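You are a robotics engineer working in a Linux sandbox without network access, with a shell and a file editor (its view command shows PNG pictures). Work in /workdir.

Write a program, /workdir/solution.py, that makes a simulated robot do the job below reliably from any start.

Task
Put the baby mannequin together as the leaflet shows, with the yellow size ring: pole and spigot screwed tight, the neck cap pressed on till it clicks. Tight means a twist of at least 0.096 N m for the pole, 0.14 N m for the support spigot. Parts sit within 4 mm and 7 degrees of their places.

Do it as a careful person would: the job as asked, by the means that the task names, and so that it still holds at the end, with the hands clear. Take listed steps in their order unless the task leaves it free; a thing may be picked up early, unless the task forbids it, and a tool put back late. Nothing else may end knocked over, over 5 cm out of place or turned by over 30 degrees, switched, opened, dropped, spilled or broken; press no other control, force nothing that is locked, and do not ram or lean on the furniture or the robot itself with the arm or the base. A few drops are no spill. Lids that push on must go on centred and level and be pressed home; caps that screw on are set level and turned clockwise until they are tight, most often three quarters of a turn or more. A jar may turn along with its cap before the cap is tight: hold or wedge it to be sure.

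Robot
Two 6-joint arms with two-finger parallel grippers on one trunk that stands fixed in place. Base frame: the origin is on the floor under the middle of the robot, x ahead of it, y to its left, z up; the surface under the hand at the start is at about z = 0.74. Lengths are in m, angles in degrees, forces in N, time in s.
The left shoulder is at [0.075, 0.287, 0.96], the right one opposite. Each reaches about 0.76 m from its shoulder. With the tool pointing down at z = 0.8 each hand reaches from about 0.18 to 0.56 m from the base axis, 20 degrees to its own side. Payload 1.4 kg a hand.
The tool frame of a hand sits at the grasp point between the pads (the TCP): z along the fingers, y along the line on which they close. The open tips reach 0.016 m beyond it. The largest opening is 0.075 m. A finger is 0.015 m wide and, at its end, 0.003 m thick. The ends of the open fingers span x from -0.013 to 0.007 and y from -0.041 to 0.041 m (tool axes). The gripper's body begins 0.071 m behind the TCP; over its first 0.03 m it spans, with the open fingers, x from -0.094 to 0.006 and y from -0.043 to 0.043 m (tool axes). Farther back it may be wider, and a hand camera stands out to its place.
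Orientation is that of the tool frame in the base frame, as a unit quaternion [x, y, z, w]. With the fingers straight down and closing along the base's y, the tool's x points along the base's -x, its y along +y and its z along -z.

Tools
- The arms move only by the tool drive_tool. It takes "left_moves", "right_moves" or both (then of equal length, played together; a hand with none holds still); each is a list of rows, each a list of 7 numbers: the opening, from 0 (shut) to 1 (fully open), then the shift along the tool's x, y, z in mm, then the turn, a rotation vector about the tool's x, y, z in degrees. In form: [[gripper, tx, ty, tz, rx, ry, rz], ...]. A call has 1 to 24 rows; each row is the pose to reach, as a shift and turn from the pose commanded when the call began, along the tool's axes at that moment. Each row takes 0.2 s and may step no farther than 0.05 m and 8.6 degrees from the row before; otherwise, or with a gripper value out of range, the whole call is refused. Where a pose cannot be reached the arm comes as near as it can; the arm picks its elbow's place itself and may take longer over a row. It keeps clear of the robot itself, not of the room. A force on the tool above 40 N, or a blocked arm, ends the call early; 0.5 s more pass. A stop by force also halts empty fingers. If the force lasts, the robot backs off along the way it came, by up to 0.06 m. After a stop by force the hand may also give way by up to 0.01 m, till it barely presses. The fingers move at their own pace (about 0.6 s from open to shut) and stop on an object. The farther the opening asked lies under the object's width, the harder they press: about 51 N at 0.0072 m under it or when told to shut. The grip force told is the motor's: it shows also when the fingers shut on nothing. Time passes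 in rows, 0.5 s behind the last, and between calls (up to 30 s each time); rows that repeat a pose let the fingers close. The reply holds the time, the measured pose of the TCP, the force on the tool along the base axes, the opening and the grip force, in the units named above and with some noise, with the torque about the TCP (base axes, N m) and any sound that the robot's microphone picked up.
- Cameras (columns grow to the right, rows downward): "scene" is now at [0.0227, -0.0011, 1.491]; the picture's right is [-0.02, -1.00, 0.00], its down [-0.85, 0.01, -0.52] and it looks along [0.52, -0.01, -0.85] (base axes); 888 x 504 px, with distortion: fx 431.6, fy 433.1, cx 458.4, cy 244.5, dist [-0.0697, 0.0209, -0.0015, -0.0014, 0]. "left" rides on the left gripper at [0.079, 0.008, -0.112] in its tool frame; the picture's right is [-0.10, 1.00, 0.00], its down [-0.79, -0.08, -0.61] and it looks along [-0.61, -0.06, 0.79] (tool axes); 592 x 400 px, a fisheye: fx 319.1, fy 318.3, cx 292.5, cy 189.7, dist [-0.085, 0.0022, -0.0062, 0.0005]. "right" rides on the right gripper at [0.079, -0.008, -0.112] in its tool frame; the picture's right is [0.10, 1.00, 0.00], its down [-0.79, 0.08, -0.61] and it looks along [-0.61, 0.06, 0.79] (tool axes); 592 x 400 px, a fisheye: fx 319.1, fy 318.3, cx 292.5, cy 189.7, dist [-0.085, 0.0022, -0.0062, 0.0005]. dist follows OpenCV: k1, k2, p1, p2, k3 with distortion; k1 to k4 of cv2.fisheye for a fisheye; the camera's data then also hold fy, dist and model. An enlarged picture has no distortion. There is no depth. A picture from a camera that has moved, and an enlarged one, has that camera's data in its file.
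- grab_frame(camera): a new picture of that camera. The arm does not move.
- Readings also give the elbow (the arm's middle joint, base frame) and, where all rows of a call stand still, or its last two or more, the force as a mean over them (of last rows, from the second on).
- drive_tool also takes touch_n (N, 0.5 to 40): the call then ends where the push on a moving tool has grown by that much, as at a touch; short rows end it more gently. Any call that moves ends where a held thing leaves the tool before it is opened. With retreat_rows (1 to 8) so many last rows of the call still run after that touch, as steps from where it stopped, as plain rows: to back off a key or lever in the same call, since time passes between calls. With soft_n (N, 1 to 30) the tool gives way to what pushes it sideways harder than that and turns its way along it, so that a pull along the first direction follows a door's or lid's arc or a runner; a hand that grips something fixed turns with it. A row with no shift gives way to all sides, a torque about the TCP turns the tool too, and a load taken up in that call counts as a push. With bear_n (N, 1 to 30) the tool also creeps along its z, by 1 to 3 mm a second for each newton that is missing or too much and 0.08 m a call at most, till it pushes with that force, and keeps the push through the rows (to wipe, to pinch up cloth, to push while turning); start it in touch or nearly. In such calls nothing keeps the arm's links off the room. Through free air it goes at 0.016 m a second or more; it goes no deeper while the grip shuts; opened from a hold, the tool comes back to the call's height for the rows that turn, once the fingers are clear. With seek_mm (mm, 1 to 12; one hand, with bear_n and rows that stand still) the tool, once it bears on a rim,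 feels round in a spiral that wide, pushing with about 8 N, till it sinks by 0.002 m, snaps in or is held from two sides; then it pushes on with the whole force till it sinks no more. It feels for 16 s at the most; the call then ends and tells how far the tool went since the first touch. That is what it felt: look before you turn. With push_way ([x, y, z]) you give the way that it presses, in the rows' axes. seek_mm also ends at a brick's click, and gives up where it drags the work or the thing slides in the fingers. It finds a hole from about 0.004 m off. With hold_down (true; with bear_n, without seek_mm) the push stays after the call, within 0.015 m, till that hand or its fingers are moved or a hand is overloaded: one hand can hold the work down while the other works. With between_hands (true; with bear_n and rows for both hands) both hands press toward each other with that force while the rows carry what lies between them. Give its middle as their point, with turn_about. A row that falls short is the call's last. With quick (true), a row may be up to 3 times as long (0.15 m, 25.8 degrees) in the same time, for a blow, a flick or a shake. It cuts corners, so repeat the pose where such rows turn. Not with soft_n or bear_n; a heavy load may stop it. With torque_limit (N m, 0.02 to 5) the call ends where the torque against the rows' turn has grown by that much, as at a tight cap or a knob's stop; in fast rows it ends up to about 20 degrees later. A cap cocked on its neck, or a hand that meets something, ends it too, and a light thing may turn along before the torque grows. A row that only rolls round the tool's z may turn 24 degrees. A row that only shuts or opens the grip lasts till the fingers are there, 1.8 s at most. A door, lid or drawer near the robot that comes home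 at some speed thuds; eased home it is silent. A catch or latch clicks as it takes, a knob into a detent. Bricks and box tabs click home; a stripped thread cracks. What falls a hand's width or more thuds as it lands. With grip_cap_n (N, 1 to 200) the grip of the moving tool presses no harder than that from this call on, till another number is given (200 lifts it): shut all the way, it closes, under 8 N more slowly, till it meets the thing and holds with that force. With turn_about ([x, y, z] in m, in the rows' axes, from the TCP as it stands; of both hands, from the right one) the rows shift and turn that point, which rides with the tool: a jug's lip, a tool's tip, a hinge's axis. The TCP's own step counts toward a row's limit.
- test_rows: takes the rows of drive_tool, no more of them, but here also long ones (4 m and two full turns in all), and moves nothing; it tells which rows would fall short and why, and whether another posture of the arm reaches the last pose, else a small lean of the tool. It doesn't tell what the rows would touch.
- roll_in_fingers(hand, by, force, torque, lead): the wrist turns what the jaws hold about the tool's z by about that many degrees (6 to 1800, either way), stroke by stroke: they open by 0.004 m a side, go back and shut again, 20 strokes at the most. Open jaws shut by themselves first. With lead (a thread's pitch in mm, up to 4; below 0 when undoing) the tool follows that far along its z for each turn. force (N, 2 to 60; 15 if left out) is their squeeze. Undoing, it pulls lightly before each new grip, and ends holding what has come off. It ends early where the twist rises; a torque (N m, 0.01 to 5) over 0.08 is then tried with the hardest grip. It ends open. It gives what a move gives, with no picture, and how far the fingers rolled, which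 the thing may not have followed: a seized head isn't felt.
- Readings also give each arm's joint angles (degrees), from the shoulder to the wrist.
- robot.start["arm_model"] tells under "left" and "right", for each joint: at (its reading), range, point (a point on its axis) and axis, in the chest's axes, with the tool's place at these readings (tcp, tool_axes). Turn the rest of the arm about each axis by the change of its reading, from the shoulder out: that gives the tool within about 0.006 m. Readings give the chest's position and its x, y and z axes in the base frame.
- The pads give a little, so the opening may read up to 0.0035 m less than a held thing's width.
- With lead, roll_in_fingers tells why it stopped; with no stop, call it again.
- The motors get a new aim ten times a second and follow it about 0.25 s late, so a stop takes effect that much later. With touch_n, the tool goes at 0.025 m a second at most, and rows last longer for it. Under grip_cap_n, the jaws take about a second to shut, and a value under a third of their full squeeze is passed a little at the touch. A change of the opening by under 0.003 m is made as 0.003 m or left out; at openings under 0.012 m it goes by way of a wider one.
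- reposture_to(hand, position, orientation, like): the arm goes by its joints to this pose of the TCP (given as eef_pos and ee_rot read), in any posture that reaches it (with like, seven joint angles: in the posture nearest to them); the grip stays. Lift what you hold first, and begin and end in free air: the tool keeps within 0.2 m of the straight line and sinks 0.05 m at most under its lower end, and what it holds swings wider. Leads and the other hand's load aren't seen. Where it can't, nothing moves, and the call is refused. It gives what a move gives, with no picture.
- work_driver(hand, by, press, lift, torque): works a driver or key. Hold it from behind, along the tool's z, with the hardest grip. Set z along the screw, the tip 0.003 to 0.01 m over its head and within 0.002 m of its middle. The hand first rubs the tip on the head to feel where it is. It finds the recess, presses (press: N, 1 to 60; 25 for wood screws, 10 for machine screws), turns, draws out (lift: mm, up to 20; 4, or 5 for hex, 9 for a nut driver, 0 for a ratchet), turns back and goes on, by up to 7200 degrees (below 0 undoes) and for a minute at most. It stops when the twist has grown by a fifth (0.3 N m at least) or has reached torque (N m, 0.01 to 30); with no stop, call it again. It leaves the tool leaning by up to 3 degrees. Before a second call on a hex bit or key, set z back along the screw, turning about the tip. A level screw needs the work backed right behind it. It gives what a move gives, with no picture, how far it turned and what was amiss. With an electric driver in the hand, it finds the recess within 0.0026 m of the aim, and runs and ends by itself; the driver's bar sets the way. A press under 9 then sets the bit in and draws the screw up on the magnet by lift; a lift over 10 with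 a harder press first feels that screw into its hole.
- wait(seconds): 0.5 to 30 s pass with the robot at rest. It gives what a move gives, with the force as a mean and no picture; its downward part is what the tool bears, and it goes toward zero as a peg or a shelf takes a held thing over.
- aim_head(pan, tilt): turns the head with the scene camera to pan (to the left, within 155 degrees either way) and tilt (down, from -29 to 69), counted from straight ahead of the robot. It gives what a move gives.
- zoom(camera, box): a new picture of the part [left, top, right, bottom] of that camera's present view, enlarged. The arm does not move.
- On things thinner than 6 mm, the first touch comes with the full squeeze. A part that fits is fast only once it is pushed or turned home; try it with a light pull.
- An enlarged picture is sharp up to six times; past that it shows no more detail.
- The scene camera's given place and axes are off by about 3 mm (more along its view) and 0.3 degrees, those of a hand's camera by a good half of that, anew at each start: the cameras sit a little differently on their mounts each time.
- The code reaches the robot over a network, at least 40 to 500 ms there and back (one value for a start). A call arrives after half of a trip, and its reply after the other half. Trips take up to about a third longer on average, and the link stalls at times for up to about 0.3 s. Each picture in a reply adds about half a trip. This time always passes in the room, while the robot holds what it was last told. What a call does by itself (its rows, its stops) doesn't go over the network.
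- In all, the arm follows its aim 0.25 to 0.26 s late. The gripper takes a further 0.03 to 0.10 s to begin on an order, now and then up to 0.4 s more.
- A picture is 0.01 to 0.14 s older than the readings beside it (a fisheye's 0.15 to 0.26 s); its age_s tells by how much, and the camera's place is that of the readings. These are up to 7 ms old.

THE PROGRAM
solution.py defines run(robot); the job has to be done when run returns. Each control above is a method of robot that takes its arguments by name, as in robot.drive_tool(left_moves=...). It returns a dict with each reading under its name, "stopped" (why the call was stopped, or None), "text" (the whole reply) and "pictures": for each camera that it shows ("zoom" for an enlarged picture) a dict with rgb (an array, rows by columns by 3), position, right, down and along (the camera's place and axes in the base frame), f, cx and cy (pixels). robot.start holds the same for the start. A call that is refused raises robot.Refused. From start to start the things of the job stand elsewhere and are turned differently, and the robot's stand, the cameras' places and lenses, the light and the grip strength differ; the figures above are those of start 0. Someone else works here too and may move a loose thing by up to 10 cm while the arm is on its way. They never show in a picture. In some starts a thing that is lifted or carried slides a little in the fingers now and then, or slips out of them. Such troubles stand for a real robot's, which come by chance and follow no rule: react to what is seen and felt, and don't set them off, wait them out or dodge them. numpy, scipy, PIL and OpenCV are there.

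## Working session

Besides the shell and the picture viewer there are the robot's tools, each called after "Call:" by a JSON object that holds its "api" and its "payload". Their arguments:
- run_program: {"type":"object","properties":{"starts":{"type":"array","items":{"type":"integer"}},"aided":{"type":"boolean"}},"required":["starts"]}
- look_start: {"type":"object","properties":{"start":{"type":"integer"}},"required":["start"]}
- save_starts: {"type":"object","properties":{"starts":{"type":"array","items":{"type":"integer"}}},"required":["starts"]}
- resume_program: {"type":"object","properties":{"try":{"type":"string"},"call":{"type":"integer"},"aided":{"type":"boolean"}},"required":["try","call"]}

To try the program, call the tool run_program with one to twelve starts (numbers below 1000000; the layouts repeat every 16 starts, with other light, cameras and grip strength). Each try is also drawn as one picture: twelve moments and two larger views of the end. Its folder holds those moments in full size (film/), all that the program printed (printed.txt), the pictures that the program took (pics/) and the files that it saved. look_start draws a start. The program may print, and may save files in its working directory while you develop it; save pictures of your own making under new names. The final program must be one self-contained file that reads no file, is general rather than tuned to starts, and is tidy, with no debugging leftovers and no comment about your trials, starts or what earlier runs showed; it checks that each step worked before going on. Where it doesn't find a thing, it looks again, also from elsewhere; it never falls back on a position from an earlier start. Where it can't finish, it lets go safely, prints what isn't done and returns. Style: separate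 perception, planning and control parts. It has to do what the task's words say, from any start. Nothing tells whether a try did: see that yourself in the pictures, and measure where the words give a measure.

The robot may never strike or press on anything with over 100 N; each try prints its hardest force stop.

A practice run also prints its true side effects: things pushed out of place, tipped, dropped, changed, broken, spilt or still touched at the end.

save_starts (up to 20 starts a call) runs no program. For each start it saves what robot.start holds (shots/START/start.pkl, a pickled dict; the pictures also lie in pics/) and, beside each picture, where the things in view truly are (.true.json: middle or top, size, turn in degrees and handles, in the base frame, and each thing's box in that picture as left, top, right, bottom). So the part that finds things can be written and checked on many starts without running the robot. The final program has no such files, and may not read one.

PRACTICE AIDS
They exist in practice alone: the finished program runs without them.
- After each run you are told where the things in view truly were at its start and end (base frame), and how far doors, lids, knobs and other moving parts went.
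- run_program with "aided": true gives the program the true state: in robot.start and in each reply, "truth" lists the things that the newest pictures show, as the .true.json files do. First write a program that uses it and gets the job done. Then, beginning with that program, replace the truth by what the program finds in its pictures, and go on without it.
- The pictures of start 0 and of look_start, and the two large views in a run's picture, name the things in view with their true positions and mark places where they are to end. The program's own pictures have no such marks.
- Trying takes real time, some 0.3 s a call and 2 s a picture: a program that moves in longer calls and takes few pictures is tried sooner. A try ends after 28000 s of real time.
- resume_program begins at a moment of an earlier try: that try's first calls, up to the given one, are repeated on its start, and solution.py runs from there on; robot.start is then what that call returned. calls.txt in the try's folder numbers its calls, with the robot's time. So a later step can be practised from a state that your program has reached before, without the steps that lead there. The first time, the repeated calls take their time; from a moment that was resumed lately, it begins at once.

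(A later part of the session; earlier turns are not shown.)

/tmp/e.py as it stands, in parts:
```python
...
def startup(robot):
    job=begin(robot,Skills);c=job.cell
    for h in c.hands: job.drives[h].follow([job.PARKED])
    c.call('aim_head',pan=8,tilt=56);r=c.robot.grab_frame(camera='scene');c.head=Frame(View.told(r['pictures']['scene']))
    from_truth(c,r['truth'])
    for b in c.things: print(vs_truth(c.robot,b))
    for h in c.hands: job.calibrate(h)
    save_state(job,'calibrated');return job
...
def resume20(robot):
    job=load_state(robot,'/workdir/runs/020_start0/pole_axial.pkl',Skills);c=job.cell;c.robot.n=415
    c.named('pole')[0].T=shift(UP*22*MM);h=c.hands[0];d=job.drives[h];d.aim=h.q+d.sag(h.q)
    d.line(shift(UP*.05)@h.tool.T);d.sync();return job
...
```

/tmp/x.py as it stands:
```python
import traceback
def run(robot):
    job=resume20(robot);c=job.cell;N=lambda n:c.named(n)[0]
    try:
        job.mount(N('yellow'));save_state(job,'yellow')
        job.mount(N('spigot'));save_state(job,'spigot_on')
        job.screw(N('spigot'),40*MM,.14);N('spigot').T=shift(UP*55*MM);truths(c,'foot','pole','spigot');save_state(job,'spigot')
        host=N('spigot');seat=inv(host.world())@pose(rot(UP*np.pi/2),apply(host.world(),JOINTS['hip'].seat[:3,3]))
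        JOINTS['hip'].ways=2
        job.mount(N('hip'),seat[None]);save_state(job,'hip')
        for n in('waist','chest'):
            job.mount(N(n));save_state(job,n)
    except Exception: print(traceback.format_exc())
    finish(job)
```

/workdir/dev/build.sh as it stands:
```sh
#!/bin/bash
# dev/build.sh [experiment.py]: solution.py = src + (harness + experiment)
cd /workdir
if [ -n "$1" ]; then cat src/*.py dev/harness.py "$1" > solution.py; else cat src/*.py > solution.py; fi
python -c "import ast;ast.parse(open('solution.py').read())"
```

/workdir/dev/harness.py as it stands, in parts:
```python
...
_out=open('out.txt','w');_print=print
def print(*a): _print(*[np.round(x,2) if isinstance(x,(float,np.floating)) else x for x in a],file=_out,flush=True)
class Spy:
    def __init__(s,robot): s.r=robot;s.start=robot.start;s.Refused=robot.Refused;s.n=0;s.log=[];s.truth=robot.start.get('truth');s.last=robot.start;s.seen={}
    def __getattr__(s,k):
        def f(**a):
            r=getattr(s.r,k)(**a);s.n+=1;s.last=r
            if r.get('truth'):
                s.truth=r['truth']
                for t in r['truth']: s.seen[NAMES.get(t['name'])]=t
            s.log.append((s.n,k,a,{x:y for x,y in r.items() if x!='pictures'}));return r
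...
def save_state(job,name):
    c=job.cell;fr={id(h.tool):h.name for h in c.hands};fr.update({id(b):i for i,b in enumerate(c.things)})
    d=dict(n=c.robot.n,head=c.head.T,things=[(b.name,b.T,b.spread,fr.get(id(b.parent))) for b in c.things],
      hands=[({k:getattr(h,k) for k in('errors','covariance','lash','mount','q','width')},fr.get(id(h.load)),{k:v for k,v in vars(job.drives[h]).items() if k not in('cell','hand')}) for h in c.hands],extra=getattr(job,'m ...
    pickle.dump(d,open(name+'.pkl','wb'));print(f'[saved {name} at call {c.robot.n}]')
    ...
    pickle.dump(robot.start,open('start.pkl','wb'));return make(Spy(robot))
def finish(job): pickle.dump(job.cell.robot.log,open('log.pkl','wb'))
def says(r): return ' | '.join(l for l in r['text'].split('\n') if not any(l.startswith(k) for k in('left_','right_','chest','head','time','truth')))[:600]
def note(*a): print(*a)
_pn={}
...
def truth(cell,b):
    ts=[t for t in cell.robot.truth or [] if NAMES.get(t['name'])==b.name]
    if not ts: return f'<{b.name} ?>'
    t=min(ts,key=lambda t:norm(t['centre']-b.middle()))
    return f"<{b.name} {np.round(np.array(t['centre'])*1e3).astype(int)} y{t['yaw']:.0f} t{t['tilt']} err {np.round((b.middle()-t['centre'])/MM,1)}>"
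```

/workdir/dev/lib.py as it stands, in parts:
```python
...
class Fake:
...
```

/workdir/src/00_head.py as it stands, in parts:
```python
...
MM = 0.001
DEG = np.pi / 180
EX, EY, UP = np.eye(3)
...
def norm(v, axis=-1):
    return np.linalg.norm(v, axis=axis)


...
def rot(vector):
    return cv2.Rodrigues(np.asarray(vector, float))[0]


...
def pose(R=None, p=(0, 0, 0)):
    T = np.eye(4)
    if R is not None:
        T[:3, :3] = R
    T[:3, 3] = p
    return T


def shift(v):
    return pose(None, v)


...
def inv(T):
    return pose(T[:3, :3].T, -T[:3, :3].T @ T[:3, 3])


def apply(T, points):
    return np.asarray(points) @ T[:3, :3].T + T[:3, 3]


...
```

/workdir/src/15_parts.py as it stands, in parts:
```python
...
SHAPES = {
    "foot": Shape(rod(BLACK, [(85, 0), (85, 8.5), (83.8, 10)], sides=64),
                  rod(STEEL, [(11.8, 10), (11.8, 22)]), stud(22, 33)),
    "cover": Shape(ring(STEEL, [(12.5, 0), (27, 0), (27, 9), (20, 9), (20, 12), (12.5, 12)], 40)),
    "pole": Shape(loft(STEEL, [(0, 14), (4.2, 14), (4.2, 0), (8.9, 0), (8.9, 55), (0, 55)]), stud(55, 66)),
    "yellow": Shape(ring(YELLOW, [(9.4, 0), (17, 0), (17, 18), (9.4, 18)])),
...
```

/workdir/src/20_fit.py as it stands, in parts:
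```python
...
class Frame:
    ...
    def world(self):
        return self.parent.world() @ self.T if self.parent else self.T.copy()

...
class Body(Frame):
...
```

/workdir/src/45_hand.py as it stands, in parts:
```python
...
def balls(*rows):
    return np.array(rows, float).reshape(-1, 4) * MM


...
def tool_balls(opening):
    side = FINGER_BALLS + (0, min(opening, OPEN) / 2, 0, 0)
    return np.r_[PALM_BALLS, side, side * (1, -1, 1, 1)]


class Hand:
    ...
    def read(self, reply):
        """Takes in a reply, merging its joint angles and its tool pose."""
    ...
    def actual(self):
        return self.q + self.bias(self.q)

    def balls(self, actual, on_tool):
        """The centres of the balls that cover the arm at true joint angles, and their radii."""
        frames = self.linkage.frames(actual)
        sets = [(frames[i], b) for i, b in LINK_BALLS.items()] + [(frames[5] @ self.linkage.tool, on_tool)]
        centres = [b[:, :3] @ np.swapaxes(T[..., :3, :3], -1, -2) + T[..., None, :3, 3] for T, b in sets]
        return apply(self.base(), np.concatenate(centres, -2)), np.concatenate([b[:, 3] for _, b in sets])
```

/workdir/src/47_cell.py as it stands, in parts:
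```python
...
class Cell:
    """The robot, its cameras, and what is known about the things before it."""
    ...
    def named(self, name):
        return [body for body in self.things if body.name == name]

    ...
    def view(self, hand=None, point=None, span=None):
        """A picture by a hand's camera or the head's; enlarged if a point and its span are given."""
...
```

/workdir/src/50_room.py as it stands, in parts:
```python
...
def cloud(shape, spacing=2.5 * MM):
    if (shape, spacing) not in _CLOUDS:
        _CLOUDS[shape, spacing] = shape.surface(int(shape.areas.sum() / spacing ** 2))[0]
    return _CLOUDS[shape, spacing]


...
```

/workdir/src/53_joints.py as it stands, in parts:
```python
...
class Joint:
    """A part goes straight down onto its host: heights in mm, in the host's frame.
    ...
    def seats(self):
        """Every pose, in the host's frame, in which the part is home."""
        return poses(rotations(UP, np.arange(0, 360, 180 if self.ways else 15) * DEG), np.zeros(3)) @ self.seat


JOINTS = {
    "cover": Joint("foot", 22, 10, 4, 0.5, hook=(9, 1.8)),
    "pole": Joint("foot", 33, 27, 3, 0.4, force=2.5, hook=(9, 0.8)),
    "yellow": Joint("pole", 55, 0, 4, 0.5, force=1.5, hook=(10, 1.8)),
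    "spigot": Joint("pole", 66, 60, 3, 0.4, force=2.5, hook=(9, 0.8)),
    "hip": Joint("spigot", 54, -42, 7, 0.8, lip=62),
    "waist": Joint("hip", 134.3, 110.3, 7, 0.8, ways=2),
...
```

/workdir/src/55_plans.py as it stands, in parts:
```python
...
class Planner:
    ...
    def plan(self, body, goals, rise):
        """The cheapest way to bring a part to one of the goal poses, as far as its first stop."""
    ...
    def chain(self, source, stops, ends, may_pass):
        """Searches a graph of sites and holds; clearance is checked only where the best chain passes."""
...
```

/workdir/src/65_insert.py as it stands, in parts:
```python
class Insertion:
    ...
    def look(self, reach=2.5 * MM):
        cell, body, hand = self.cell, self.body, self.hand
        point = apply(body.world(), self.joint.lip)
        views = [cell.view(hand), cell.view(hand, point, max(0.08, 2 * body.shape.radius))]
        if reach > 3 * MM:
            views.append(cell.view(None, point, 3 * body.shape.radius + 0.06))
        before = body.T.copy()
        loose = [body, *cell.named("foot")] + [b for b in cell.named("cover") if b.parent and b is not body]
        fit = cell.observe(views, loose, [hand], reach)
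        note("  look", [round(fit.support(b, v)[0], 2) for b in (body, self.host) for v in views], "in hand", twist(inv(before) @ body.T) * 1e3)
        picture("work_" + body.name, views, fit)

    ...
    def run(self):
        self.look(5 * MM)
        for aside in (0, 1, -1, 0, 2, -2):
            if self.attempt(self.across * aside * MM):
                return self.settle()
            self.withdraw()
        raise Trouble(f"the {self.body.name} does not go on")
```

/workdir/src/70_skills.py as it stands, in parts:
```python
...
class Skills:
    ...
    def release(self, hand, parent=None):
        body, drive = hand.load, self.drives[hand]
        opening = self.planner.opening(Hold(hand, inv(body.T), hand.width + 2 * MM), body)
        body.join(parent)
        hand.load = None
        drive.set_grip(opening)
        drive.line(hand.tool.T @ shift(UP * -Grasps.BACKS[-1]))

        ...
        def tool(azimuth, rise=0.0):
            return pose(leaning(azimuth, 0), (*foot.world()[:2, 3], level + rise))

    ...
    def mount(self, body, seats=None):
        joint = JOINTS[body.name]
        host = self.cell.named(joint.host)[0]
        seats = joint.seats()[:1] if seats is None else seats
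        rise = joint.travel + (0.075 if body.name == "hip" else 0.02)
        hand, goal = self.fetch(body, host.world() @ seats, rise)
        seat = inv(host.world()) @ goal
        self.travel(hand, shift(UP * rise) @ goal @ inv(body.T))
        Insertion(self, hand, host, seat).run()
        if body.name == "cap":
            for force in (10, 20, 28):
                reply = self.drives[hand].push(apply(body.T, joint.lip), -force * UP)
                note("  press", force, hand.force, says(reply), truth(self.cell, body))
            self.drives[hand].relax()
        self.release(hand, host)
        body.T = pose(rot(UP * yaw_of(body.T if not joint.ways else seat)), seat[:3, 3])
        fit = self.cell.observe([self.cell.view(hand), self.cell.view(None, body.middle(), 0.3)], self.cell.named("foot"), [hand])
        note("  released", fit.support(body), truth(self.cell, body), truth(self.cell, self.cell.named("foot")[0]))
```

```bash
cd /workdir; cat dev/showlog.py; python - <<'E'
import pickle,numpy as np
np.set_printoptions(precision=1,suppress=True,linewidth=200)
L=pickle.load(open('runs/024_start0/log.pkl','rb'))
for n,k,a,r in L:
    if 476<=n<=496:
        print(n,k,len(a.get('right_moves',[])),r.get('right_joint angles'),r.get('right_eef_pos'),r.get('right_force'),r.get('stopped'),[l for l in r['text'].split('\n') if not any(l.startswith(k) for k in('left_','right_','chest','head','time','truth'))][:3] if k=='drive_tool' else '')
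E
```

```text
import pickle,sys,numpy as np
np.set_printoptions(precision=1,suppress=True,linewidth=200)
L=pickle.load(open(sys.argv[1]+'/log.pkl','rb'));h=sys.argv[2];a,b=int(sys.argv[3]),int(sys.argv[4]);names=sys.argv[5:]
for n,k,ar,r in L:
    if a<=n<=b:
        t=[(t['centre'],t['tilt']) for t in r.get('truth') or [] if any(x in t['name'] for x in names)]
        if h+'_eef_pos' in r: print(n,k[:5],len(ar.get(h+'_moves',[])),np.array(r[h+'_eef_pos'])*1e3,np.delete(r[h+'_joint angles'],2),np.array(r[h+'_force']),round(r[h+'_width']*1e3,1),r['stopped'] or '',t)
        else: print(n,k)
476 drive_tool 1 [22.9, 39.4, 0.0, 104.8, 15.8, 112.7, 82.2] [0.49, -0.1438, 0.7682] [0.6, 0.3, 1.3] None ["right joints allow a turn about the tool's z of: [30.0, -210.0]"]
477 drive_tool 8 [25.6, 32.5, 0.0, 105.6, 23.3, 113.5, 84.8] [0.4717, -0.1319, 0.8077] [-1.0, -0.1, -0.2] None ["right joints allow a turn about the tool's z of: [30.0, -210.0]"]
478 grab_frame 0 None None None None 
479 zoom 0 None None None None 
480 drive_tool 10 [7.9, 59.8, 0.0, 59.9, 65.6, 78.4, 66.2] [0.4979, -0.1656, 0.7973] [2.2, 0.6, 0.1] None ["right joints allow a turn about the tool's z of: [50.0, -190.0]"]
481 grab_frame 0 None None None None 
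482 zoom 0 None None None None 
483 drive_tool 6 [8.7, 59.2, 0.0, 64.8, 58.3, 77.2, 66.8] [0.5003, -0.1556, 0.7821] [0.8, -1.0, 0.8] None ["right joints allow a turn about the tool's z of: [50.0, -190.0]", 'the right forearm leant on something, up to 5 N']
484 grab_frame 0 None None None None 
485 zoom 0 None None None None 
486 drive_tool 6 [8.8, 58.4, 0.0, 67.6, 53.9, 77.0, 66.8] [0.5047, -0.1536, 0.7764] [0.0, -2.4, 6.9] None ["right joints allow a turn about the tool's z of: [50.0, -190.0]", 'the right forearm leant on something, up to 12 N']
487 drive_tool 4 [8.8, 58.1, 0.0, 67.7, 54.1, 77.2, 66.9] [0.5039, -0.1539, 0.7775] [-3.1, -1.0, 1.8] None ["right joints allow a turn about the tool's z of: [50.0, -190.0]", 'the right forearm leant on something, up to 8 N']
488 drive_tool 4 [8.8, 58.2, 0.0, 67.6, 54.2, 78.4, 66.9] [0.5043, -0.1568, 0.7756] [-1.9, 0.3, -0.3] None ["right joints allow a turn about the tool's z of: [50.0, -190.0]", 'the right forearm leant on something, up to 9 N']
489 drive_tool 4 [8.9, 58.1, 0.0, 67.8, 54.0, 78.5, 66.9] [0.504, -0.1563, 0.7756] [-0.5, -0.8, -0.3] None ["right joints allow a turn about the tool's z of: [50.0, -190.0]", 'the right forearm leant on something, up to 9 N']
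490 drive_tool 4 [9.0, 58.0, 0.0, 68.0, 53.8, 78.5, 67.2] [0.5041, -0.1558, 0.7756] [2.2, -0.4, 0.1] None ["right joints allow a turn about the tool's z of: [50.0, -190.0]", 'the right forearm leant on something, up to 9 N']
491 drive_tool 4 [9.0, 57.3, 0.0, 69.5, 52.5, 78.6, 67.2] [0.5027, -0.1563, 0.7742] [-0.6, -0.7, 1.0] None ["right joints allow a turn about the tool's z of: [50.0, -190.0]", 'the right forearm leant on something, up to 9 N']
492 drive_tool 4 [9.1, 57.3, 0.0, 69.6, 52.5, 78.6, 67.4] [0.5029, -0.1558, 0.7747] [0.1, -0.1, 1.7] None ["right joints allow a turn about the tool's z of: [50.0, -190.0]", 'the right forearm leant on something, up to 8 N']
493 drive_tool 4 [9.1, 57.3, 0.0, 69.6, 52.3, 78.6, 67.5] [0.5034, -0.1556, 0.7745] [0.8, -1.0, 0.2] None ["right joints allow a turn about the tool's z of: [50.0, -190.0]", 'the right forearm leant on something, up to 11 N']
494 drive_tool 4 [9.1, 57.3, 0.0, 69.6, 52.1, 78.4, 67.5] [0.5038, -0.1547, 0.7742] [0.3, 0.0, -0.8] None ["right joints allow a turn about the tool's z of: [50.0, -190.0]", 'the right forearm leant on something, up to 8 N']
495 drive_tool 1 [9.1, 57.1, 0.0, 69.6, 52.2, 77.8, 67.5] [0.5038, -0.1529, 0.777] [2.6, -0.7, 1.7] None ["right joints allow a turn about the tool's z of: [50.0, -190.0]"]
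496 drive_tool 8 [9.1, 53.7, 0.0, 66.8, 58.4, 77.7, 67.5] [0.5042, -0.1526, 0.8157] [1.1, 0.5, -0.3] None ["right joints allow a turn about the tool's z of: [50.0, -190.0]"]
```

```bash
cd /workdir; ls runs/024_start0 runs/024_start0/film; ls runs/024_start0/pics | tail -30 | tr '\n' ' '; cat > /tmp/t3.py <<'E'
exec(open('/workdir/dev/lib.py').read())
d=pickle.load(open('/workdir/runs/024_start0/yellow.pkl','rb'));st=pickle.load(open('/workdir/runs/024_start0/start.pkl','rb'))
c=Cell(Fake(st));h=c.hands[1];vars(h).update(d['hands'][1][0])
L=pickle.load(open('/workdir/runs/024_start0/log.pkl','rb'))
holder=[Body(n,SHAPES[n],T) for n,T,_,_ in d['things'] if n=='holder'][0];print(holder.T)
for n,k,a,r in L:
    if n in(480,483,486):
        h.read(r);ce,ra=h.balls(h.actual(),tool_balls(.03));g=cKDTree(apply(holder.T,cloud(holder.shape))).query(ce)[0]-ra
        i=np.argsort(g)[:3];print(n,i,g[i],ce[i],ra[i]);print(h.tool.T)
        top=apply(holder.T,cloud(holder.shape));top=top[top[:,2]>.89];loc=apply(inv(h.tool.T),top);print('holder top in tool frame',loc.min(0),loc.max(0), loc[norm(loc[:,:2]).argmin()])
E
python /tmp/t3.py
```

```text
runs/024_start0:
calls.txt
film
film.png
log.pkl
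out.txt
pics
printed.txt
solution.py
start.pkl
work_spigot_1.jpg
work_yellow_1.jpg
work_yellow_2.jpg
yellow.pkl

runs/024_start0/film:
00_622s.png
01_622s.png
02_656s.png
03_656s.png
04_656s.png
05_692s.png
06_692s.png
07_730s.png
08_730s.png
09_730s.png
10_761s.png
11_761s.png
510_right.json 510_right.png 511_zoom.json 511_zoom.png 513_right.json 513_right.png 514_zoom.json 514_zoom.png 523_right.json 523_right.png 524_zoom.json 524_zoom.png 531_right.json 531_right.png 532_zoom.json 532_zoom.png 535_right.json 535_right.png 536_zoom.json 536_zoom.png 538_right.json 538_right.png 539_zoom.json 539_zoom.png 553_right.json 553_right.png 554_zoom.json 554_zoom.png 555_zoom.json 555_zoom.png Traceback (most recent call last):
  File "/tmp/t3.py", line 5, in <module>
    holder=[Body(n,SHAPES[n],T) for n,T,_,_ in d['things'] if n=='holder'][0];print(holder.T)
           ~~~~~~~~~~~~~~~~~~~~~~~~~~~~~~~~~~~~~~~~~~~~~~~~~~~~~~~~~~~~~~~^^^
IndexError: list index out of range
```

```bash
cd /workdir; python - <<'E'
import pickle
d=pickle.load(open('/workdir/runs/024_start0/yellow.pkl','rb'));print([t[0] for t in d['things']])
p='exp/e1.py';s=open(p).read()
s=s.replace("    c.named('pole')[0].T=shift(UP*22*MM);","    c.things.append(Body('holder',SHAPES['holder'],pose(rot(UP*-88*DEG),(.63,-.234,.74))));c.things[-1].spread*=.1\n    c.named('pole')[0].T=shift(UP*22*MM);")
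open(p,'w').write(s)
E
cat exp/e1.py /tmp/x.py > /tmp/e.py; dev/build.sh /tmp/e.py
```

```text
['foot', 'cover', 'yellow', 'hip', 'waist', 'chest', 'neck', 'arm', 'arm', 'pole', 'spigot', 'cap', 'board', 'blue']
```

Call:
{"api": "resume_program", "payload": {"try": "020_start0", "call": 415, "aided": true}}

```text
start 0: the program ran to its end; ended at 1419 s after 544 calls; force stops 0; side effects: wj form waist is still touched; picture: runs/025_start0/film.png
truly, at the start (base frame, m): mannequin foot middle [0.409, 0.007, 0.756], turned 81.0 degrees; cover ring middle [0.497, -0.16, 0.746], turned -68.0 degrees; yellow size ring middle [0.408, -0.484, 0.749], turned 152.0 degrees; hip piece middle [0.462, 0.229, 0.807], turned -91.0 degrees; waist piece middle [0.61, 0.21, 0.787], turned 86.0 degrees; chest piece middle [0.45, 0.413, 0.809], turned 167.0 degrees; neck piece middle [0.362, -0.368, 0.761], turned 148.0 degrees; mannequin arm middle [0.601, -0.433, 0.763], turned 52.0 degrees; mannequin arm middle [0.546, 0.045, 0.762], turned -38.0 degrees; pole middle [0.419, -0.164, 0.749], turned -9.0 degrees; support spigot middle [0.61, -0.113, 0.752], turned 59.0 degrees; neck cap middle [0.511, -0.36, 0.753], turned -85.0 degrees; peg board middle [0.36, -0.222, 0.752], turned -83.0 degrees; blue size ring middle [0.472, -0.29, 0.749], turned -90.0 degrees; arm holder middle [0.63, -0.234, 0.817], turned -88.0 degrees
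truly, at the end (base frame, m): mannequin foot middle [0.406, 0.007, 0.756], turned 81.0 degrees; cover ring middle [0.407, 0.008, 0.756], turned 164.0 degrees; yellow size ring middle [0.406, 0.007, 0.771], turned -127.0 degrees; hip piece middle [0.406, 0.008, 0.866], turned -90.0 degrees; waist piece middle [0.401, 0.008, 0.966], turned 90.0 degrees; chest piece middle [0.45, 0.413, 0.809], turned 167.0 degrees; neck piece middle [0.362, -0.368, 0.761], turned 148.0 degrees; mannequin arm middle [0.601, -0.433, 0.763], turned 52.0 degrees; neck cap middle [0.511, -0.36, 0.753], turned -85.0 degrees; peg board middle [0.36, -0.222, 0.752], turned -83.0 degrees; arm holder middle [0.63, -0.234, 0.817], turned -88.0 degrees; blue size ring middle [0.472, -0.29, 0.749], turned -90.0 degrees
```

```bash
cd /workdir; cat runs/025_start0/out.txt | sed 's/np.float64//g' | tail -n +14
```

```text
  pushed of 55.0 [  0.75  -0.72 -55.25] [-0.8 -1.2  8.2] 461 <yellow [407   7 771] y-128 t0 err [-0.6  0.4 -1. ]>
  released ((0.6230638825058071), (61.683324368074906)) <yellow [407   7 771] y-128 t0 err [ 0.8  0.6 -1. ]> <foot [407   8 756] y80 t0 err [ 0.8 -0.4 -0.5]>
[saved yellow at call 466]
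plan spigot 5.6 [('right', array([ 0.44, -0.06, -0.89]))] False
  pick look [ 0.8  63.96] [  0.72 276.41] <spigot [ 610 -113  752] y59 t95 err [-0.6  0.7 -1.1]>
  pick look [ 0.78 74.17] [  0.71 240.71] <spigot [ 610 -113  752] y59 t95 err [-0.9  0.8 -0.8]>
  after trim [ 0.24  0.36 -1.03  0.81  3.07 -2.41]
  width 18.9 20.0 51.3
  put down [ 2.11  1.88  1.39 -1.46 -3.83  6.77]
  lies ((0.6868249568995207), (107.14469327632523)) <spigot [ 440 -229  752] y170 t94 err [-0.5 -0.4 -0.4]>
plan spigot 0.17 [('right', array([-0.02, -0.55, -0.83]))] True
  pick look [ 0.69 57.62] [  0.76 283.81] <spigot [ 440 -229  752] y170 t94 err [-0.4 -0.3 -0.8]>
  pick look [ 0.66 62.78] [  0.75 283.41] <spigot [ 440 -229  752] y170 t94 err [-0.4 -0.4 -0.9]>
  after trim [-0.37 -1.05 -0.06 -0.96  6.8   2.5 ]
  width 19.2 20.0 51.2
  look [(0.73), (0.72), 0.0, (0.78), (0.48), 0.0] in hand [  0.51   0.46   2.25   8.79  13.47 -19.01]
  look [(0.74), (0.66), (0.79), (0.59)] in hand [-0.26 -0.04 -0.27 -0.36 13.18 -9.41]
  hover [ 1.49 -1.92  1.47] [ 0.4  0.5 -1.1] 509 <spigot [403   6 856] y165 t8 err [ 0.7 -1.  -0.2]>
  look [(0.73), (0.76), (0.78), (0.58)] in hand [-0.04 -0.01  0.15 -0.13  5.39 -7.91]
  hover [0.15 0.5  2.87] [-0.3 -0.9 -1.5] 514 <spigot [406   4 858] y164 t9 err [ 0.1  0.  -0.8]>
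  look [(0.73), (0.74), (0.76), (0.64)] in hand [-0.19 -0.02 -0.12 -2.37  6.21 -4.46]
  hover [-0.15 -0.11  1.64] [-1.3 -0.8 -0.8] 519 <spigot [405   5 857] y165 t9 err [ 0.7 -0.5 -0.9]>
  lowered [ 0.92 -0.23 -3.62] [ 0.1 -1.3  1.6] 520 <spigot [404   5 851] y165 t8 err [ 1.1 -1.  -0.1]>
  pushed of 6.0 [ 1.15  0.22 -7.27] [-6.3 -5.4  5.9] 521 <spigot [406   7 849] y168 t0 err [ 1.1 -0.9 -1.6]>
  released ((0.6994379558204655), (40.217682459676766)) <spigot [406   7 849] y168 t0 err [ 3.   0.6 -0.7]> <foot [406   7 756] y81 t0 err [ 1.6  0.5 -0.1]>
[saved spigot_on at call 526]
screw with right 7.69 -77.31
  stroke 0 [0.06 0.07 0.05 0.03] 24.3 50.7 <spigot [406   7 849] y84 t0 err [ 1.1  1.1 -0.2]> <foot [406   7 756] y81 t0 err [-0.2  0.6  0.4]>
  stroke 1 [0.1  0.05 0.09 0.05] 19.2 51.1 <spigot [406   7 849] y1 t0 err [0.3 0.7 0.1]> <foot [406   7 756] y81 t0 err [-0.5  0.5  0.6]>
  stroke 2 [0.05 0.06 0.07 0.03] 18.9 50.9 <spigot [406   7 848] y-81 t0 err [0.2 0.7 1.2]> <foot [406   7 756] y81 t0 err [-0.7  0.4  0.7]>
  stroke 3 [0.12 0.06 0.07 0.07] 18.9 50.9 <spigot [406   7 848] y-162 t0 err [0.1 0.7 1.2]> <foot [406   7 756] y81 t0 err [-0.7  0.5  0.7]>
  stroke 4 [0.09 0.05 0.09 0.09] 19.2 50.6 <spigot [406   8 848] y117 t0 err [-0.  -0.4  1.1]> <foot [406   7 756] y81 t0 err [-0.6  0.4  0.6]>
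  stroke 5 [0.08 0.06 0.07 0.07] 18.9 51.2 <spigot [406   8 847] y35 t0 err [-0.1 -0.3  2. ]> <foot [406   8 756] y81 t0 err [-0.6 -0.5  0.5]>
  stroke 6 [0.06 0.06 0.07 0.05] 18.9 51.3 <spigot [406   8 847] y-46 t0 err [-0.3 -0.3  2. ]> <foot [406   8 756] y81 t0 err [-0.6 -0.4  0.5]>
  stroke 7 [0.08 0.06 0.05 0.07] 18.9 51.2 <spigot [406   8 847] y-129 t0 err [-0.4 -0.1  1.9]> <foot [406   8 756] y81 t0 err [-0.7 -0.3  0.4]>
  stroke 8 [0.07 0.07 0.06 0.06] 18.9 50.9 <spigot [406   8 847] y148 t0 err [-0.4 -0.2  1.9]> <foot [406   8 756] y81 t0 err [-0.7 -0.3  0.4]>
  stroke 9 [0.05 0.08 0.04 0.04] 18.9 50.8 <spigot [406   8 846] y65 t0 err [-0.5 -0.1  2.8]> <foot [406   8 756] y81 t0 err [-0.6 -0.2  0.3]>
  stroke 10 [0.08 0.08 0.08 0.03] 18.9 50.6 <spigot [406   8 846] y-17 t0 err [-0.6 -0.3  2.8]> <foot [406   8 756] y81 t0 err [-0.6 -0.3  0.3]>
  stroke 11 [0.05 0.08 0.06 0.1 ] 18.9 51.6 <spigot [406   8 846] y-100 t0 err [-0.8 -0.3  2.7]> <foot [406   8 756] y81 t0 err [-0.6 -0.3  0.2]>
  stroke 12 [0.08 0.1  0.07 0.07] 18.9 50.6 <spigot [407   8 845] y177 t0 err [-1.7 -0.3  3.7]> <foot [406   8 756] y81 t0 err [-0.5 -0.3  0.2]>
  stroke 13 [0.09 0.12 0.05 0.04] 18.9 51.1 <spigot [406   8 845] y94 t0 err [-0.9 -0.3  3.6]> <foot [406   8 756] y81 t0 err [-0.6 -0.3  0.1]>
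    foot ([0.406, 0.008, 0.756], 81.0, 0)
    pole ([0.406, 0.008, 0.795], -7.0, 0)
    spigot ([0.406, 0.008, 0.845], 93.0, 0)
[saved spigot at call 668]
plan hip 0.32 [('left', array([ 0.5 , -0.01, -0.87]))] True
  pick look [  0.72 189.48] [  0.71 967.94] <hip [462 229 807] y-91 t0 err [0.1 1.3 0.3]>
  pick look [  0.69 166.96] [  0.71 930.95] <hip [462 229 807] y-91 t0 err [0.1 1.3 0.4]>
  after trim [-0.    0.73 -0.5  -3.91 -4.62 -0.58]
  width 49.6 50.0 51.0
  look [(0.7), (0.61), (0.71), 0.0, (0.76), 0.0] in hand [ 0.04 -0.01  0.21 -0.83 -0.3   7.46]
  look [(0.73), (0.66), 0.0, 0.0] in hand [ 0.04 -0.27 -0.1  -2.41 -0.5  -0.27]
  hover [ 9.81 -0.09 24.27] [-1.3  0.1  8.2] 692 <hip [399  13 899] y-91 t1 err [-0.3  0.4  1.4]>
  look [(0.73), (0.65), 0.0, 0.0] in hand [ 0.02 -0.07 -0.01 -0.62 -0.37 -0.77]
  hover [ 9.18 -0.69 24.32] [-1.3  0.1  8.2] 694 <hip [399  13 899] y-91 t1 err [-0.3  0.5  1.5]>
  look [(0.73), (0.64), 0.0, 0.0] in hand [ 0.01 -0.02  0.   -0.14 -0.    1.21]
  hover [ 8.71 -1.01 24.44] [-1.3  0.1  8.2] 696 <hip [399  13 899] y-91 t1 err [-0.3  0.5  1.6]>
  lowered [ 8.26 -0.83 22.56] [-5.5  3.3 12.1] 699 <hip [399  13 900] y-91 t2 err [-0.1  0.  -1.3]>
  stirred [ 9.34 -0.49 24.76] [ 1.8 -1.5  4.2] 700 <hip [398  13 899] y-90 t1 err [-0.3  0.6  1.9]>
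  stirred [ 5.01 -0.33 23.46] [-3.1  2.7  1.8] 701 <hip [401  10 899] y-90 t1 err [-0.2  0.6  0.6]>
  look [(0.71), (0.63), 0.0, (0.32)] in hand [-0.05  0.05  0.07  0.55  0.69 -0.5 ]
  hover [ 3.25 -1.05 23.77] [-4.9  2.8  5.8] 707 <hip [402  10 899] y-90 t2 err [0.1 0.1 1.2]>
  look [(0.72), (0.63), 0.0, (0.18)] in hand [-0.06  0.08  0.06  0.86  0.47  0.36]
  hover [-3.17  0.8  24.33] [ 0.4  1.2 -2.9] 719 <hip [406   4 899] y-90 t2 err [-0.3  0.4  1.9]>
  lowered [-0.16 -0.35 -8.35] [-0.7  0.2 -1.1] 720 <hip [406   7 868] y-90 t2 err [-1.6  0.1  0.2]>
  pushed of 34.0 [ -0.08  -0.12 -11.3 ] [ 0.5 -0.1 10.4] 721 <hip [406   8 866] y-90 t3 err [-2.1 -0.8 -0.8]>
  released ((0.1649163526626493), (34.30260135383106)) <hip [407   7 865] y-90 t0 err [ -2.5   0.2 -22.1]> <foot [407   8 756] y81 t0 err [-0.3 -0.4  1.3]>
[saved hip at call 726]
plan waist 0.38 [('left', array([ 0.57, -0.04, -0.82]))] True
  pick look [  0.81 173.47] [  0.7  280.31] <waist [610 210 787] y86 t0 err [0.3 1.1 0.2]>
  pick look [  0.8  157.38] [  0.68 254.04] <waist [610 210 787] y86 t0 err [0.3 1.1 0.2]>
  after trim [-0.8  -0.86  0.88  3.53 -0.65  0.08]
  width 49.6 50.0 50.8
  look [(0.64), (0.65), (0.81), 0.0, (0.0), (0.23)] in hand [-0.02 -0.14 -0.1  -0.52 -0.05  2.07]
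  look [(0.63), (0.65), 0.0, (0.0)] in hand [-0.02 -0.03  0.06 -0.69  0.22  0.19]
  hover [-2.78 -5.91 24.08] [-3.2  2.4  2.6] 751 <waist [405  12 980] y91 t4 err [0.9 0.2 1.3]>
  look [(0.64), (0.66), 0.0, (0.78)] in hand [ 0.02  0.02 -0.03  0.38 -0.32  0.13]
  hover [-0.55 -0.35 23.58] [-0.7 -0.2 -1.8] 759 <waist [400   8 979] y90 t4 err [0.6 0.2 2. ]>
  look [(0.64), (0.66), 0.0, (0.82)] in hand [-0.01 -0.03  0.04 -0.6   0.21  0.31]
  hover [-1.25  1.69 23.43] [-1.9  0.8 -3. ] 763 <waist [399   6 979] y90 t4 err [1.  0.7 1.8]>
  lowered [-5.77  0.08 19.97] [-4.9  3.4  8.9] 767 <waist [404   4 978] y90 t4 err [ 0.4  0.3 -0.6]>
  stirred [-1.75 -0.18  3.17] [-1.4  2.7 -3.6] 768 <waist [405   7 959] y91 t1 err [-0.2 -0.7  1.7]>
  stirred [-0.23 -0.09 -0.65] [ 2.2 -2.7  2.6] 769 <waist [403   8 956] y90 t2 err [-1.1 -0.4  0.8]>
  look [(0.68), (0.69), (0.21), (0.57)] in hand [-0.07 -0.03  0.09 -0.77  0.99 -1.12]
  hover [-1.16 -1.27  2.93] [ 0.6 -0.8 -2. ] 775 <waist [404   7 959] y91 t2 err [-0.3  0.3  1.5]>
  look [(0.68), (0.68), 0.0, (0.21)] in hand [ 0.   -0.03 -0.04 -0.05 -0.19  0.33]
  hover [-2.72  0.81  2.16] [ 2.1 -0.8 -0.6] 787 <waist [402   7 959] y90 t2 err [ 0.2 -1.   1.1]>
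  look [(0.68), (0.67), 0.0, (0.59)] in hand [-0.   -0.07  0.02 -0.72  0.01  0.25]
  hover [-2.86 -1.46 -0.6 ] [ 2.5 -2.8  0. ] 799 <waist [402   8 956] y90 t2 err [ 0.7 -0.6  1.5]>
  lowered [-3.3  -0.2  -2.58] [-2.   2.3  4.5] 812 <waist [402   6 955] y90 t2 err [ 0.3 -0.   0.5]>
  stirred [-2.01 -1.67 -1.98] [ 0.9 -1.9  4.1] 813 <waist [401   9 956] y90 t3 err [0.5 0.4 0.1]>
  stirred [-2.   -1.38 -2.68] [-2.7  0.9  6.1] 814 <waist [401   9 956] y90 t3 err [ 0.3 -0.2 -0.6]>
  look [(0.67), (0.68), 0.0, (0.42)] in hand [ 0.06  0.11 -0.07  1.59 -0.58  0.02]
  hover [-2.77 -1.89  5.32] [ 0.7 -1.  -2.2] 819 <waist [402   9 962] y90 t2 err [ 0.3 -0.6  1.4]>
  look [(0.67), (0.69), 0.0, (0.56)] in hand [-0.01  0.    0.02 -0.24  0.05  0.51]
  hover [-2.06 -1.25  3.93] [ 1.5 -0.7 -2.2] 831 <waist [401   9 961] y90 t2 err [-0.3 -0.6  1.1]>
  look [(0.68), (0.69), (0.24), (0.56)] in hand [ 0.01 -0.03 -0.03 -0.12 -0.2   0.05]
  hover [-2.28 -1.41  3.87] [ 0.1  0.4 -1.9] 843 <waist [401   9 961] y90 t2 err [-0.3 -0.6  1.2]>
  lowered [-3.83 -1.57 -2.99] [-3.2  1.9  4.1] 856 <waist [402   7 956] y90 t2 err [ 0.3  0.2 -0.6]>
  stirred [-2.65 -0.98 -1.94] [ 1.6 -2.4  3.4] 857 <waist [400   9 956] y90 t3 err [ 0.2 -0.7  0.4]>
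  stirred [-2.4  -2.02 -3.49] [-1.7  0.5  9.7] 858 <waist [400   9 956] y90 t3 err [ 0.8  0.2 -1.2]>
  look [(0.66), (0.67), 0.0, (0.41)] in hand [ 0.02  0.06 -0.03  0.94 -0.28  0.08]
  hover [-2.14 -1.46  5.15] [ 1.5 -0.3 -2.1] 863 <waist [400  10 962] y91 t3 err [ 0.1 -0.9  1.5]>
  look [(0.65), (0.65), 0.0, (0.41)] in hand [ 0.01 -0.03  0.   -0.28 -0.02  0.04]
  hover [-2.22 -1.35  5.  ] [ 1.1  0.5 -1.9] 875 <waist [400   9 962] y91 t3 err [-0.  -0.2  1.3]>
  look [(0.65), (0.66), 0.0, (0.41)] in hand [ 0.   -0.01 -0.02 -0.01 -0.17  0.44]
  hover [-2.26 -1.09  4.93] [ 0.5  1.1 -3. ] 887 <waist [400   9 962] y91 t3 err [-0.2 -0.5  1.2]>
  lowered [-2.79 -1.5  -2.83] [-3.8  4.8  4. ] 900 <waist [401   8 956] y91 t3 err [-0.2 -0.2 -0.5]>
  stirred [-2.18 -3.31 -1.51] [ 2.3 -0.9  2.8] 901 <waist [400   9 956] y90 t3 err [1.2 1.4 0.8]>
  stirred [-2.1  -1.24 -2.52] [-1.8  2.6  1.6] 902 <waist [400   9 956] y90 t3 err [-0.1 -0.3 -0.2]>
  look [(0.64), (0.65), 0.0, (0.41)] in hand [ 0.01  0.05  0.02  0.43  0.18 -0.37]
  hover [-2.16 -1.44  7.47] [-1.2  1.3 -3.2] 908 <waist [399   9 965] y91 t4 err [ 0.6 -0.5  0.8]>
  look [(0.64), (0.66), (0.41), (0.41)] in hand [-0.   -0.02  0.01 -0.35  0.03 -0.07]
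  hover [-1.49 -1.43  4.57] [ 2.1 -1.4  0.3] 920 <waist [399   8 962] y91 t4 err [0.4 0.3 1.2]>
  look [(0.65), (0.66), (0.04), (0.55)] in hand [-0.01 -0.05  0.02 -0.69  0.1  -0.24]
  hover [-1.05 -0.87  3.83] [ 1.5 -1.2 -1.6] 932 <waist [399   8 962] y91 t4 err [ 0.4 -0.2  0.7]>
  lowered [-1.53 -0.92 -2.26] [-1.6  3.   5.1] 945 <waist [400   7 957] y92 t4 err [ 0.1  0.2 -0.3]>
  stirred [-2.72 -1.22 -3.42] [-0.6 -2.2  9. ] 946 <waist [401   6 956] y90 t3 err [ 1.3  0.7 -0.4]>
  stirred [-1.96 -2.49 -2.95] [ 0.3 -1.1  3. ] 947 <waist [401   8 956] y90 t3 err [1.3 0.8 0. ]>
  look [(0.67), (0.67), 0.0, (0.41)] in hand [ 0.01  0.08 -0.02  1.17  0.01 -0.34]
  hover [-0.88 -1.9   6.8 ] [ 0.2 -0.2 -1.5] 952 <waist [401   8 965] y90 t2 err [0.5 0.3 0.9]>
  lowered [-1.95 -1.58 -3.75] [-4.   3.8  3.1] 955 <waist [403   7 955] y90 t2 err [-0.2 -0.4  0.4]>
  stirred [-0.7  -0.57 -2.42] [ 3.  -2.4  2.8] 956 <waist [401   8 956] y90 t3 err [-0.8 -0.6  0.7]>
  stirred [-0.76 -1.4  -3.71] [-2.2  2.7  4.2] 957 <waist [401   8 956] y91 t3 err [ 0.  -0.  -0.6]>
Traceback (most recent call last):
  File "solution.py", line 2028, in run
    job.mount(N(n));save_state(job,n)
    ~~~~~~~~~^^^^^^
  File "solution.py", line 1790, in mount
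    Insertion(self, hand, host, seat).run()
    ~~~~~~~~~~~~~~~~~~~~~~~~~~~~~~~~~~~~~^^
  File "solution.py", line 1617, in run
    raise Trouble(f"the {self.body.name} does not go on")
<run_path>.Trouble: the waist does not go on
```

```bash
cd /workdir
python - <<'E'
p='src/53_joints.py';s=open(p).read()
s=s.replace('Joint("spigot", 54, -42, 7, 0.8, lip=62)','Joint("spigot", 54, -20, 7, 0.8, lip=40)')
open(p,'w').write(s)
p='dev/harness.py';s=open(p).read()
s=s.replace("r=getattr(s.r,k)(**a);s.n+=1;s.last=r","t=time.time();r=getattr(s.r,k)(**a);s.n+=1;s.last=r;u=s.spent.setdefault(k,[0,0]);u[0]+=1;u[1]+=time.time()-t")
s=s.replace("s.seen={}","s.seen={};s.spent={};s.t0=time.time()")
s=s.replace("def finish(job): pickle.dump(job.cell.robot.log,open('log.pkl','wb'))","def finish(job):\n    r=job.cell.robot;pickle.dump(r.log,open('log.pkl','wb'));import resource\n    print('real',round(time.time()-r.t0),'cpu',round(time.process_time()),'MB',resource.getrusage(0).ru_maxrss//1024,{k:(n,round(t)) for k,(n,t) in r.spent.items()})")
s=s.replace("def print(*a): _print(*[np.round(x,2) if isinstance(x,(float,np.floating)) else x for x in a],file=_out,flush=True)",
"def _r(x): return round(float(x),2) if isinstance(x,(float,np.floating)) else type(x)(_r(y) for y in x) if isinstance(x,(list,tuple)) else x\ndef print(*a): _print(*[_r(x) for x in a],file=_out,flush=True)")
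open(p,'w').write(s)
p='src/65_insert.py';s=open(p).read()
s=s.replace("        if reach > 3 * MM:","        if reach > 3 * MM or body.name == 'arm':")
s=s.replace('''loose = [body, *cell.named("foot")] + [b for b in cell.named("cover") if b.parent and b is not body]''','''loose = [body, self.host.chain()[-1]] + [b for b in cell.named("cover") if b.parent and b is not body]''')
s=s.replace("views = [cell.view(hand), cell.view(hand, point, max(0.08, 2 * body.shape.radius))]","views = [cell.view(hand), cell.view(hand, point, 0.1 if body.name == 'arm' else max(0.08, 2 * body.shape.radius))]")
s=s.replace("cell.view(None, point, 3 * body.shape.radius + 0.06)","cell.view(None, point, 0.1 if body.name == 'arm' else 3 * body.shape.radius + 0.06)")
s=s.replace("for aside in (0, 1, -1, 0, 2, -2):","for aside in (0, 1, -1):")
open(p,'w').write(s)
p='src/70_skills.py';s=open(p).read()
s=s.replace('''self.cell.named("foot"), [hand])''','''host.chain()[-1:], [hand])''').replace('''truth(self.cell, self.cell.named("foot")[0]))
''','''truth(self.cell, host))
''')
open(p,'w').write(s)
E
cat > /tmp/x.py <<'E'
import traceback
def run(robot):
    job=startup(robot);c=job.cell;N=lambda n:c.named(n)[0]
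    def attempt(f,*a):
        try: f(*a)
        except Exception:
            print(traceback.format_exc()[-400:])
            for h in c.hands:
                if h.load: job.release(h)
    try:
        for n in('waist','chest'):
            job.mount(N(n),JOINTS[n].seats());save_state(job,n)
        b=min(c.named('arm'),key=lambda b:job.planner.plan(b,N('chest').world()@JOINTS['arm'].seats(),.05).cost)
        attempt(job.mount,b,JOINTS['arm'].seats());save_state(job,'arm')
        for n in('neck','cap'):
            job.mount(N(n));save_state(job,n)
    except Exception: print(traceback.format_exc())
    finish(job)
E
cat exp/e1.py /tmp/x.py > /tmp/e.py; dev/build.sh /tmp/e.py
```

```text
(no output)
```

Call:
{"api": "run_program", "payload": {"starts": [0,4,14], "aided": true}}

```text
start 0: the program ran to its end; ended at 196 s after 133 calls; force stops 0; side effects: wj form chest is still touched; picture: runs/026_start0/film.png
truly, at the start (base frame, m): mannequin foot middle [0.409, 0.007, 0.756], turned 81.0 degrees; cover ring middle [0.497, -0.16, 0.746], turned -68.0 degrees; yellow size ring middle [0.408, -0.484, 0.749], turned 152.0 degrees; hip piece middle [0.462, 0.229, 0.807], turned -91.0 degrees; waist piece middle [0.61, 0.21, 0.787], turned 86.0 degrees; chest piece middle [0.45, 0.413, 0.809], turned 167.0 degrees; neck piece middle [0.362, -0.368, 0.761], turned 148.0 degrees; mannequin arm middle [0.601, -0.433, 0.763], turned 52.0 degrees; mannequin arm middle [0.546, 0.045, 0.762], turned -38.0 degrees; pole middle [0.419, -0.164, 0.749], turned -9.0 degrees; support spigot middle [0.61, -0.113, 0.752], turned 59.0 degrees; neck cap middle [0.511, -0.36, 0.753], turned -85.0 degrees; peg board middle [0.36, -0.222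, 0.752], turned -83.0 degrees; blue size ring middle [0.472, -0.29, 0.749], turned -90.0 degrees; arm holder middle [0.63, -0.234, 0.817], turned -88.0 degrees
truly, at the end (base frame, m): mannequin foot middle [0.409, 0.007, 0.756], turned 81.0 degrees; cover ring middle [0.497, -0.16, 0.746], turned -68.0 degrees; yellow size ring middle [0.408, -0.484, 0.749], turned 152.0 degrees; hip piece middle [0.462, 0.23, 0.807], turned -91.0 degrees; waist piece middle [0.462, 0.23, 0.897], turned 89.0 degrees; chest piece middle [0.459, 0.23, 1.016], turned 133.0 degrees; neck piece middle [0.362, -0.368, 0.761], turned 148.0 degrees; mannequin arm middle [0.601, -0.433, 0.763], turned 52.0 degrees; mannequin arm middle [0.546, 0.045, 0.762], turned -38.0 degrees; pole middle [0.419, -0.164, 0.749], turned -9.0 degrees; support spigot middle [0.61, -0.113, 0.752], turned 59.0 degrees; neck cap middle [0.511, -0.36, 0.753], turned -85.0 degrees; peg board middle [0.36, -0.222, 0.752], turned -83.0 degrees; blue size ring middle [0.472, -0.29, 0.749], turned -90.0 degrees

start 4: the program crashed; ended at 19 s after 21 calls; force stops 0; side effects: none; picture: runs/026_start4/film.png
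truly, at the start (base frame, m): mannequin foot middle [0.494, 0.128, 0.756], turned 95.0 degrees; cover ring middle [0.733, 0.037, 0.746], turned -103.0 degrees; yellow size ring middle [0.346, 0.039, 0.749], turned 95.0 degrees; hip piece middle [0.399, 0.347, 0.807], turned -80.0 degrees; waist piece middle [0.567, 0.359, 0.787], turned -84.0 degrees; chest piece middle [0.463, 0.579, 0.809], turned 14.0 degrees; neck piece middle [0.575, -0.28, 0.761], turned 77.0 degrees; mannequin arm middle [0.461, -0.253, 0.762], turned -145.0 degrees; mannequin arm middle [0.468, -0.111, 0.761], turned -24.0 degrees; pole middle [0.311, 0.229, 0.749], turned 38.0 degrees; support spigot middle [0.692, 0.1, 0.752], turned 84.0 degrees; neck cap middle [0.497, -0.305, 0.753], turned 83.0 degrees; peg board middle [0.379, -0.09, 0.752], turned -91.0 degrees; blue size ring middle [0.472, -0.19, 0.749], turned -90.0 degrees; arm holder middle [0.561, -0.149, 0.817], turned -85.0 degrees
truly, at the end (base frame, m): mannequin foot middle [0.494, 0.128, 0.756], turned 95.0 degrees; cover ring middle [0.733, 0.037, 0.746], turned -103.0 degrees; yellow size ring middle [0.346, 0.039, 0.749], turned 95.0 degrees; hip piece middle [0.399, 0.347, 0.807], turned -80.0 degrees; waist piece middle [0.567, 0.359, 0.787], turned -84.0 degrees; chest piece middle [0.463, 0.579, 0.809], turned 14.0 degrees; neck piece middle [0.575, -0.28, 0.761], turned 77.0 degrees; mannequin arm middle [0.461, -0.253, 0.762], turned -145.0 degrees; mannequin arm middle [0.468, -0.111, 0.761], turned -24.0 degrees; pole middle [0.311, 0.229, 0.749], turned 38.0 degrees; support spigot middle [0.692, 0.1, 0.752], turned 84.0 degrees; neck cap middle [0.497, -0.305, 0.753], turned 83.0 degrees; peg board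 middle [0.379, -0.09, 0.752], turned -91.0 degrees; arm holder middle [0.561, -0.149, 0.817], turned -85.0 degrees; blue size ring middle [0.472, -0.19, 0.749], turned -90.0 degrees
Traceback (most recent call last):
  File "solution.py", line 2022, in run
    job=startup(robot);c=job.cell;N=lambda n:c.named(n)[0]
  File "solution.py", line 1928, in startup
    for h in c.hands: job.calibrate(h)
                      ~~~~~~~~~~~~~^^^
  File "solution.py", line 1653, in calibrate
    self.travel(hand, pose(leaning(azimuth * DEG * hand.side, tilt * DEG), (x, y * hand.side, z)))
    ~~~~~~~~~~~^^^^^^^^^^^^^^^^^^^^^^^^^^^^^^^^^^^^^^^^^^^^^^^^^^^^^^^^^^^^^^^^^^^^^^^^^^^^^^^^^^^
  File "solution.py", line 1642, in travel
    self.travel_to(hand, hand.solve(T) + hand.bias(hand.solve(T)), 0.02 if hand.load else 0.03)
                         ~~~~~~~~~~^^^
  File "solution.py", line 782, in solve
    raise Trouble("a pose is out of reach")
<run_path>.Trouble: a pose is out of reach

start 14: the program ran to its end; ended at 256 s after 213 calls; force stops 0; side effects: wj form chest is still touched; picture: runs/026_start14/film.png
truly, at the start (base frame, m): mannequin foot middle [0.464, 0.159, 0.756], turned -174.0 degrees; cover ring middle [0.633, -0.243, 0.746], turned -4.0 degrees; yellow size ring middle [0.415, -0.295, 0.749], turned 19.0 degrees; hip piece middle [0.494, 0.379, 0.807], turned -82.0 degrees; waist piece middle [0.701, 0.131, 0.787], turned -68.0 degrees; chest piece middle [0.473, 0.615, 0.809], turned 172.0 degrees; neck piece middle [0.379, -0.199, 0.761], turned -17.0 degrees; mannequin arm middle [0.687, -0.184, 0.761], turned -175.0 degrees; mannequin arm middle [0.551, -0.037, 0.766], turned -160.0 degrees; pole middle [0.317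, -0.167, 0.749], turned -68.0 degrees; support spigot middle [0.671, -0.044, 0.752], turned 2.0 degrees; neck cap middle [0.515, -0.236, 0.753], turned 95.0 degrees; peg board middle [0.382, -0.04, 0.752], turned -90.0 degrees; arm holder middle [0.564, -0.104, 0.817], turned -88.0 degrees; blue size ring middle [0.472, -0.14, 0.749], turned -90.0 degrees; returns tray middle [0.54, -0.68, 0.775], turned -86.0 degrees
truly, at the end (base frame, m): mannequin foot middle [0.464, 0.159, 0.756], turned -174.0 degrees; cover ring middle [0.633, -0.243, 0.746], turned -4.0 degrees; yellow size ring middle [0.415, -0.295, 0.749], turned 19.0 degrees; hip piece middle [0.491, 0.379, 0.807], turned -81.0 degrees; waist piece middle [0.491, 0.379, 0.897], turned -81.0 degrees; chest piece middle [0.489, 0.379, 1.014], turned 144.0 degrees; neck piece middle [0.379, -0.199, 0.761], turned -17.0 degrees; mannequin arm middle [0.687, -0.184, 0.761], turned -175.0 degrees; mannequin arm middle [0.551, -0.037, 0.766], turned -160.0 degrees; pole middle [0.317, -0.167, 0.749], turned -68.0 degrees; support spigot middle [0.671, -0.044, 0.752], turned 2.0 degrees; neck cap middle [0.515, -0.236, 0.753], turned 95.0 degrees; leaflet middle [0.727, 0.492, 0.873], turned -83.0 degrees
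```

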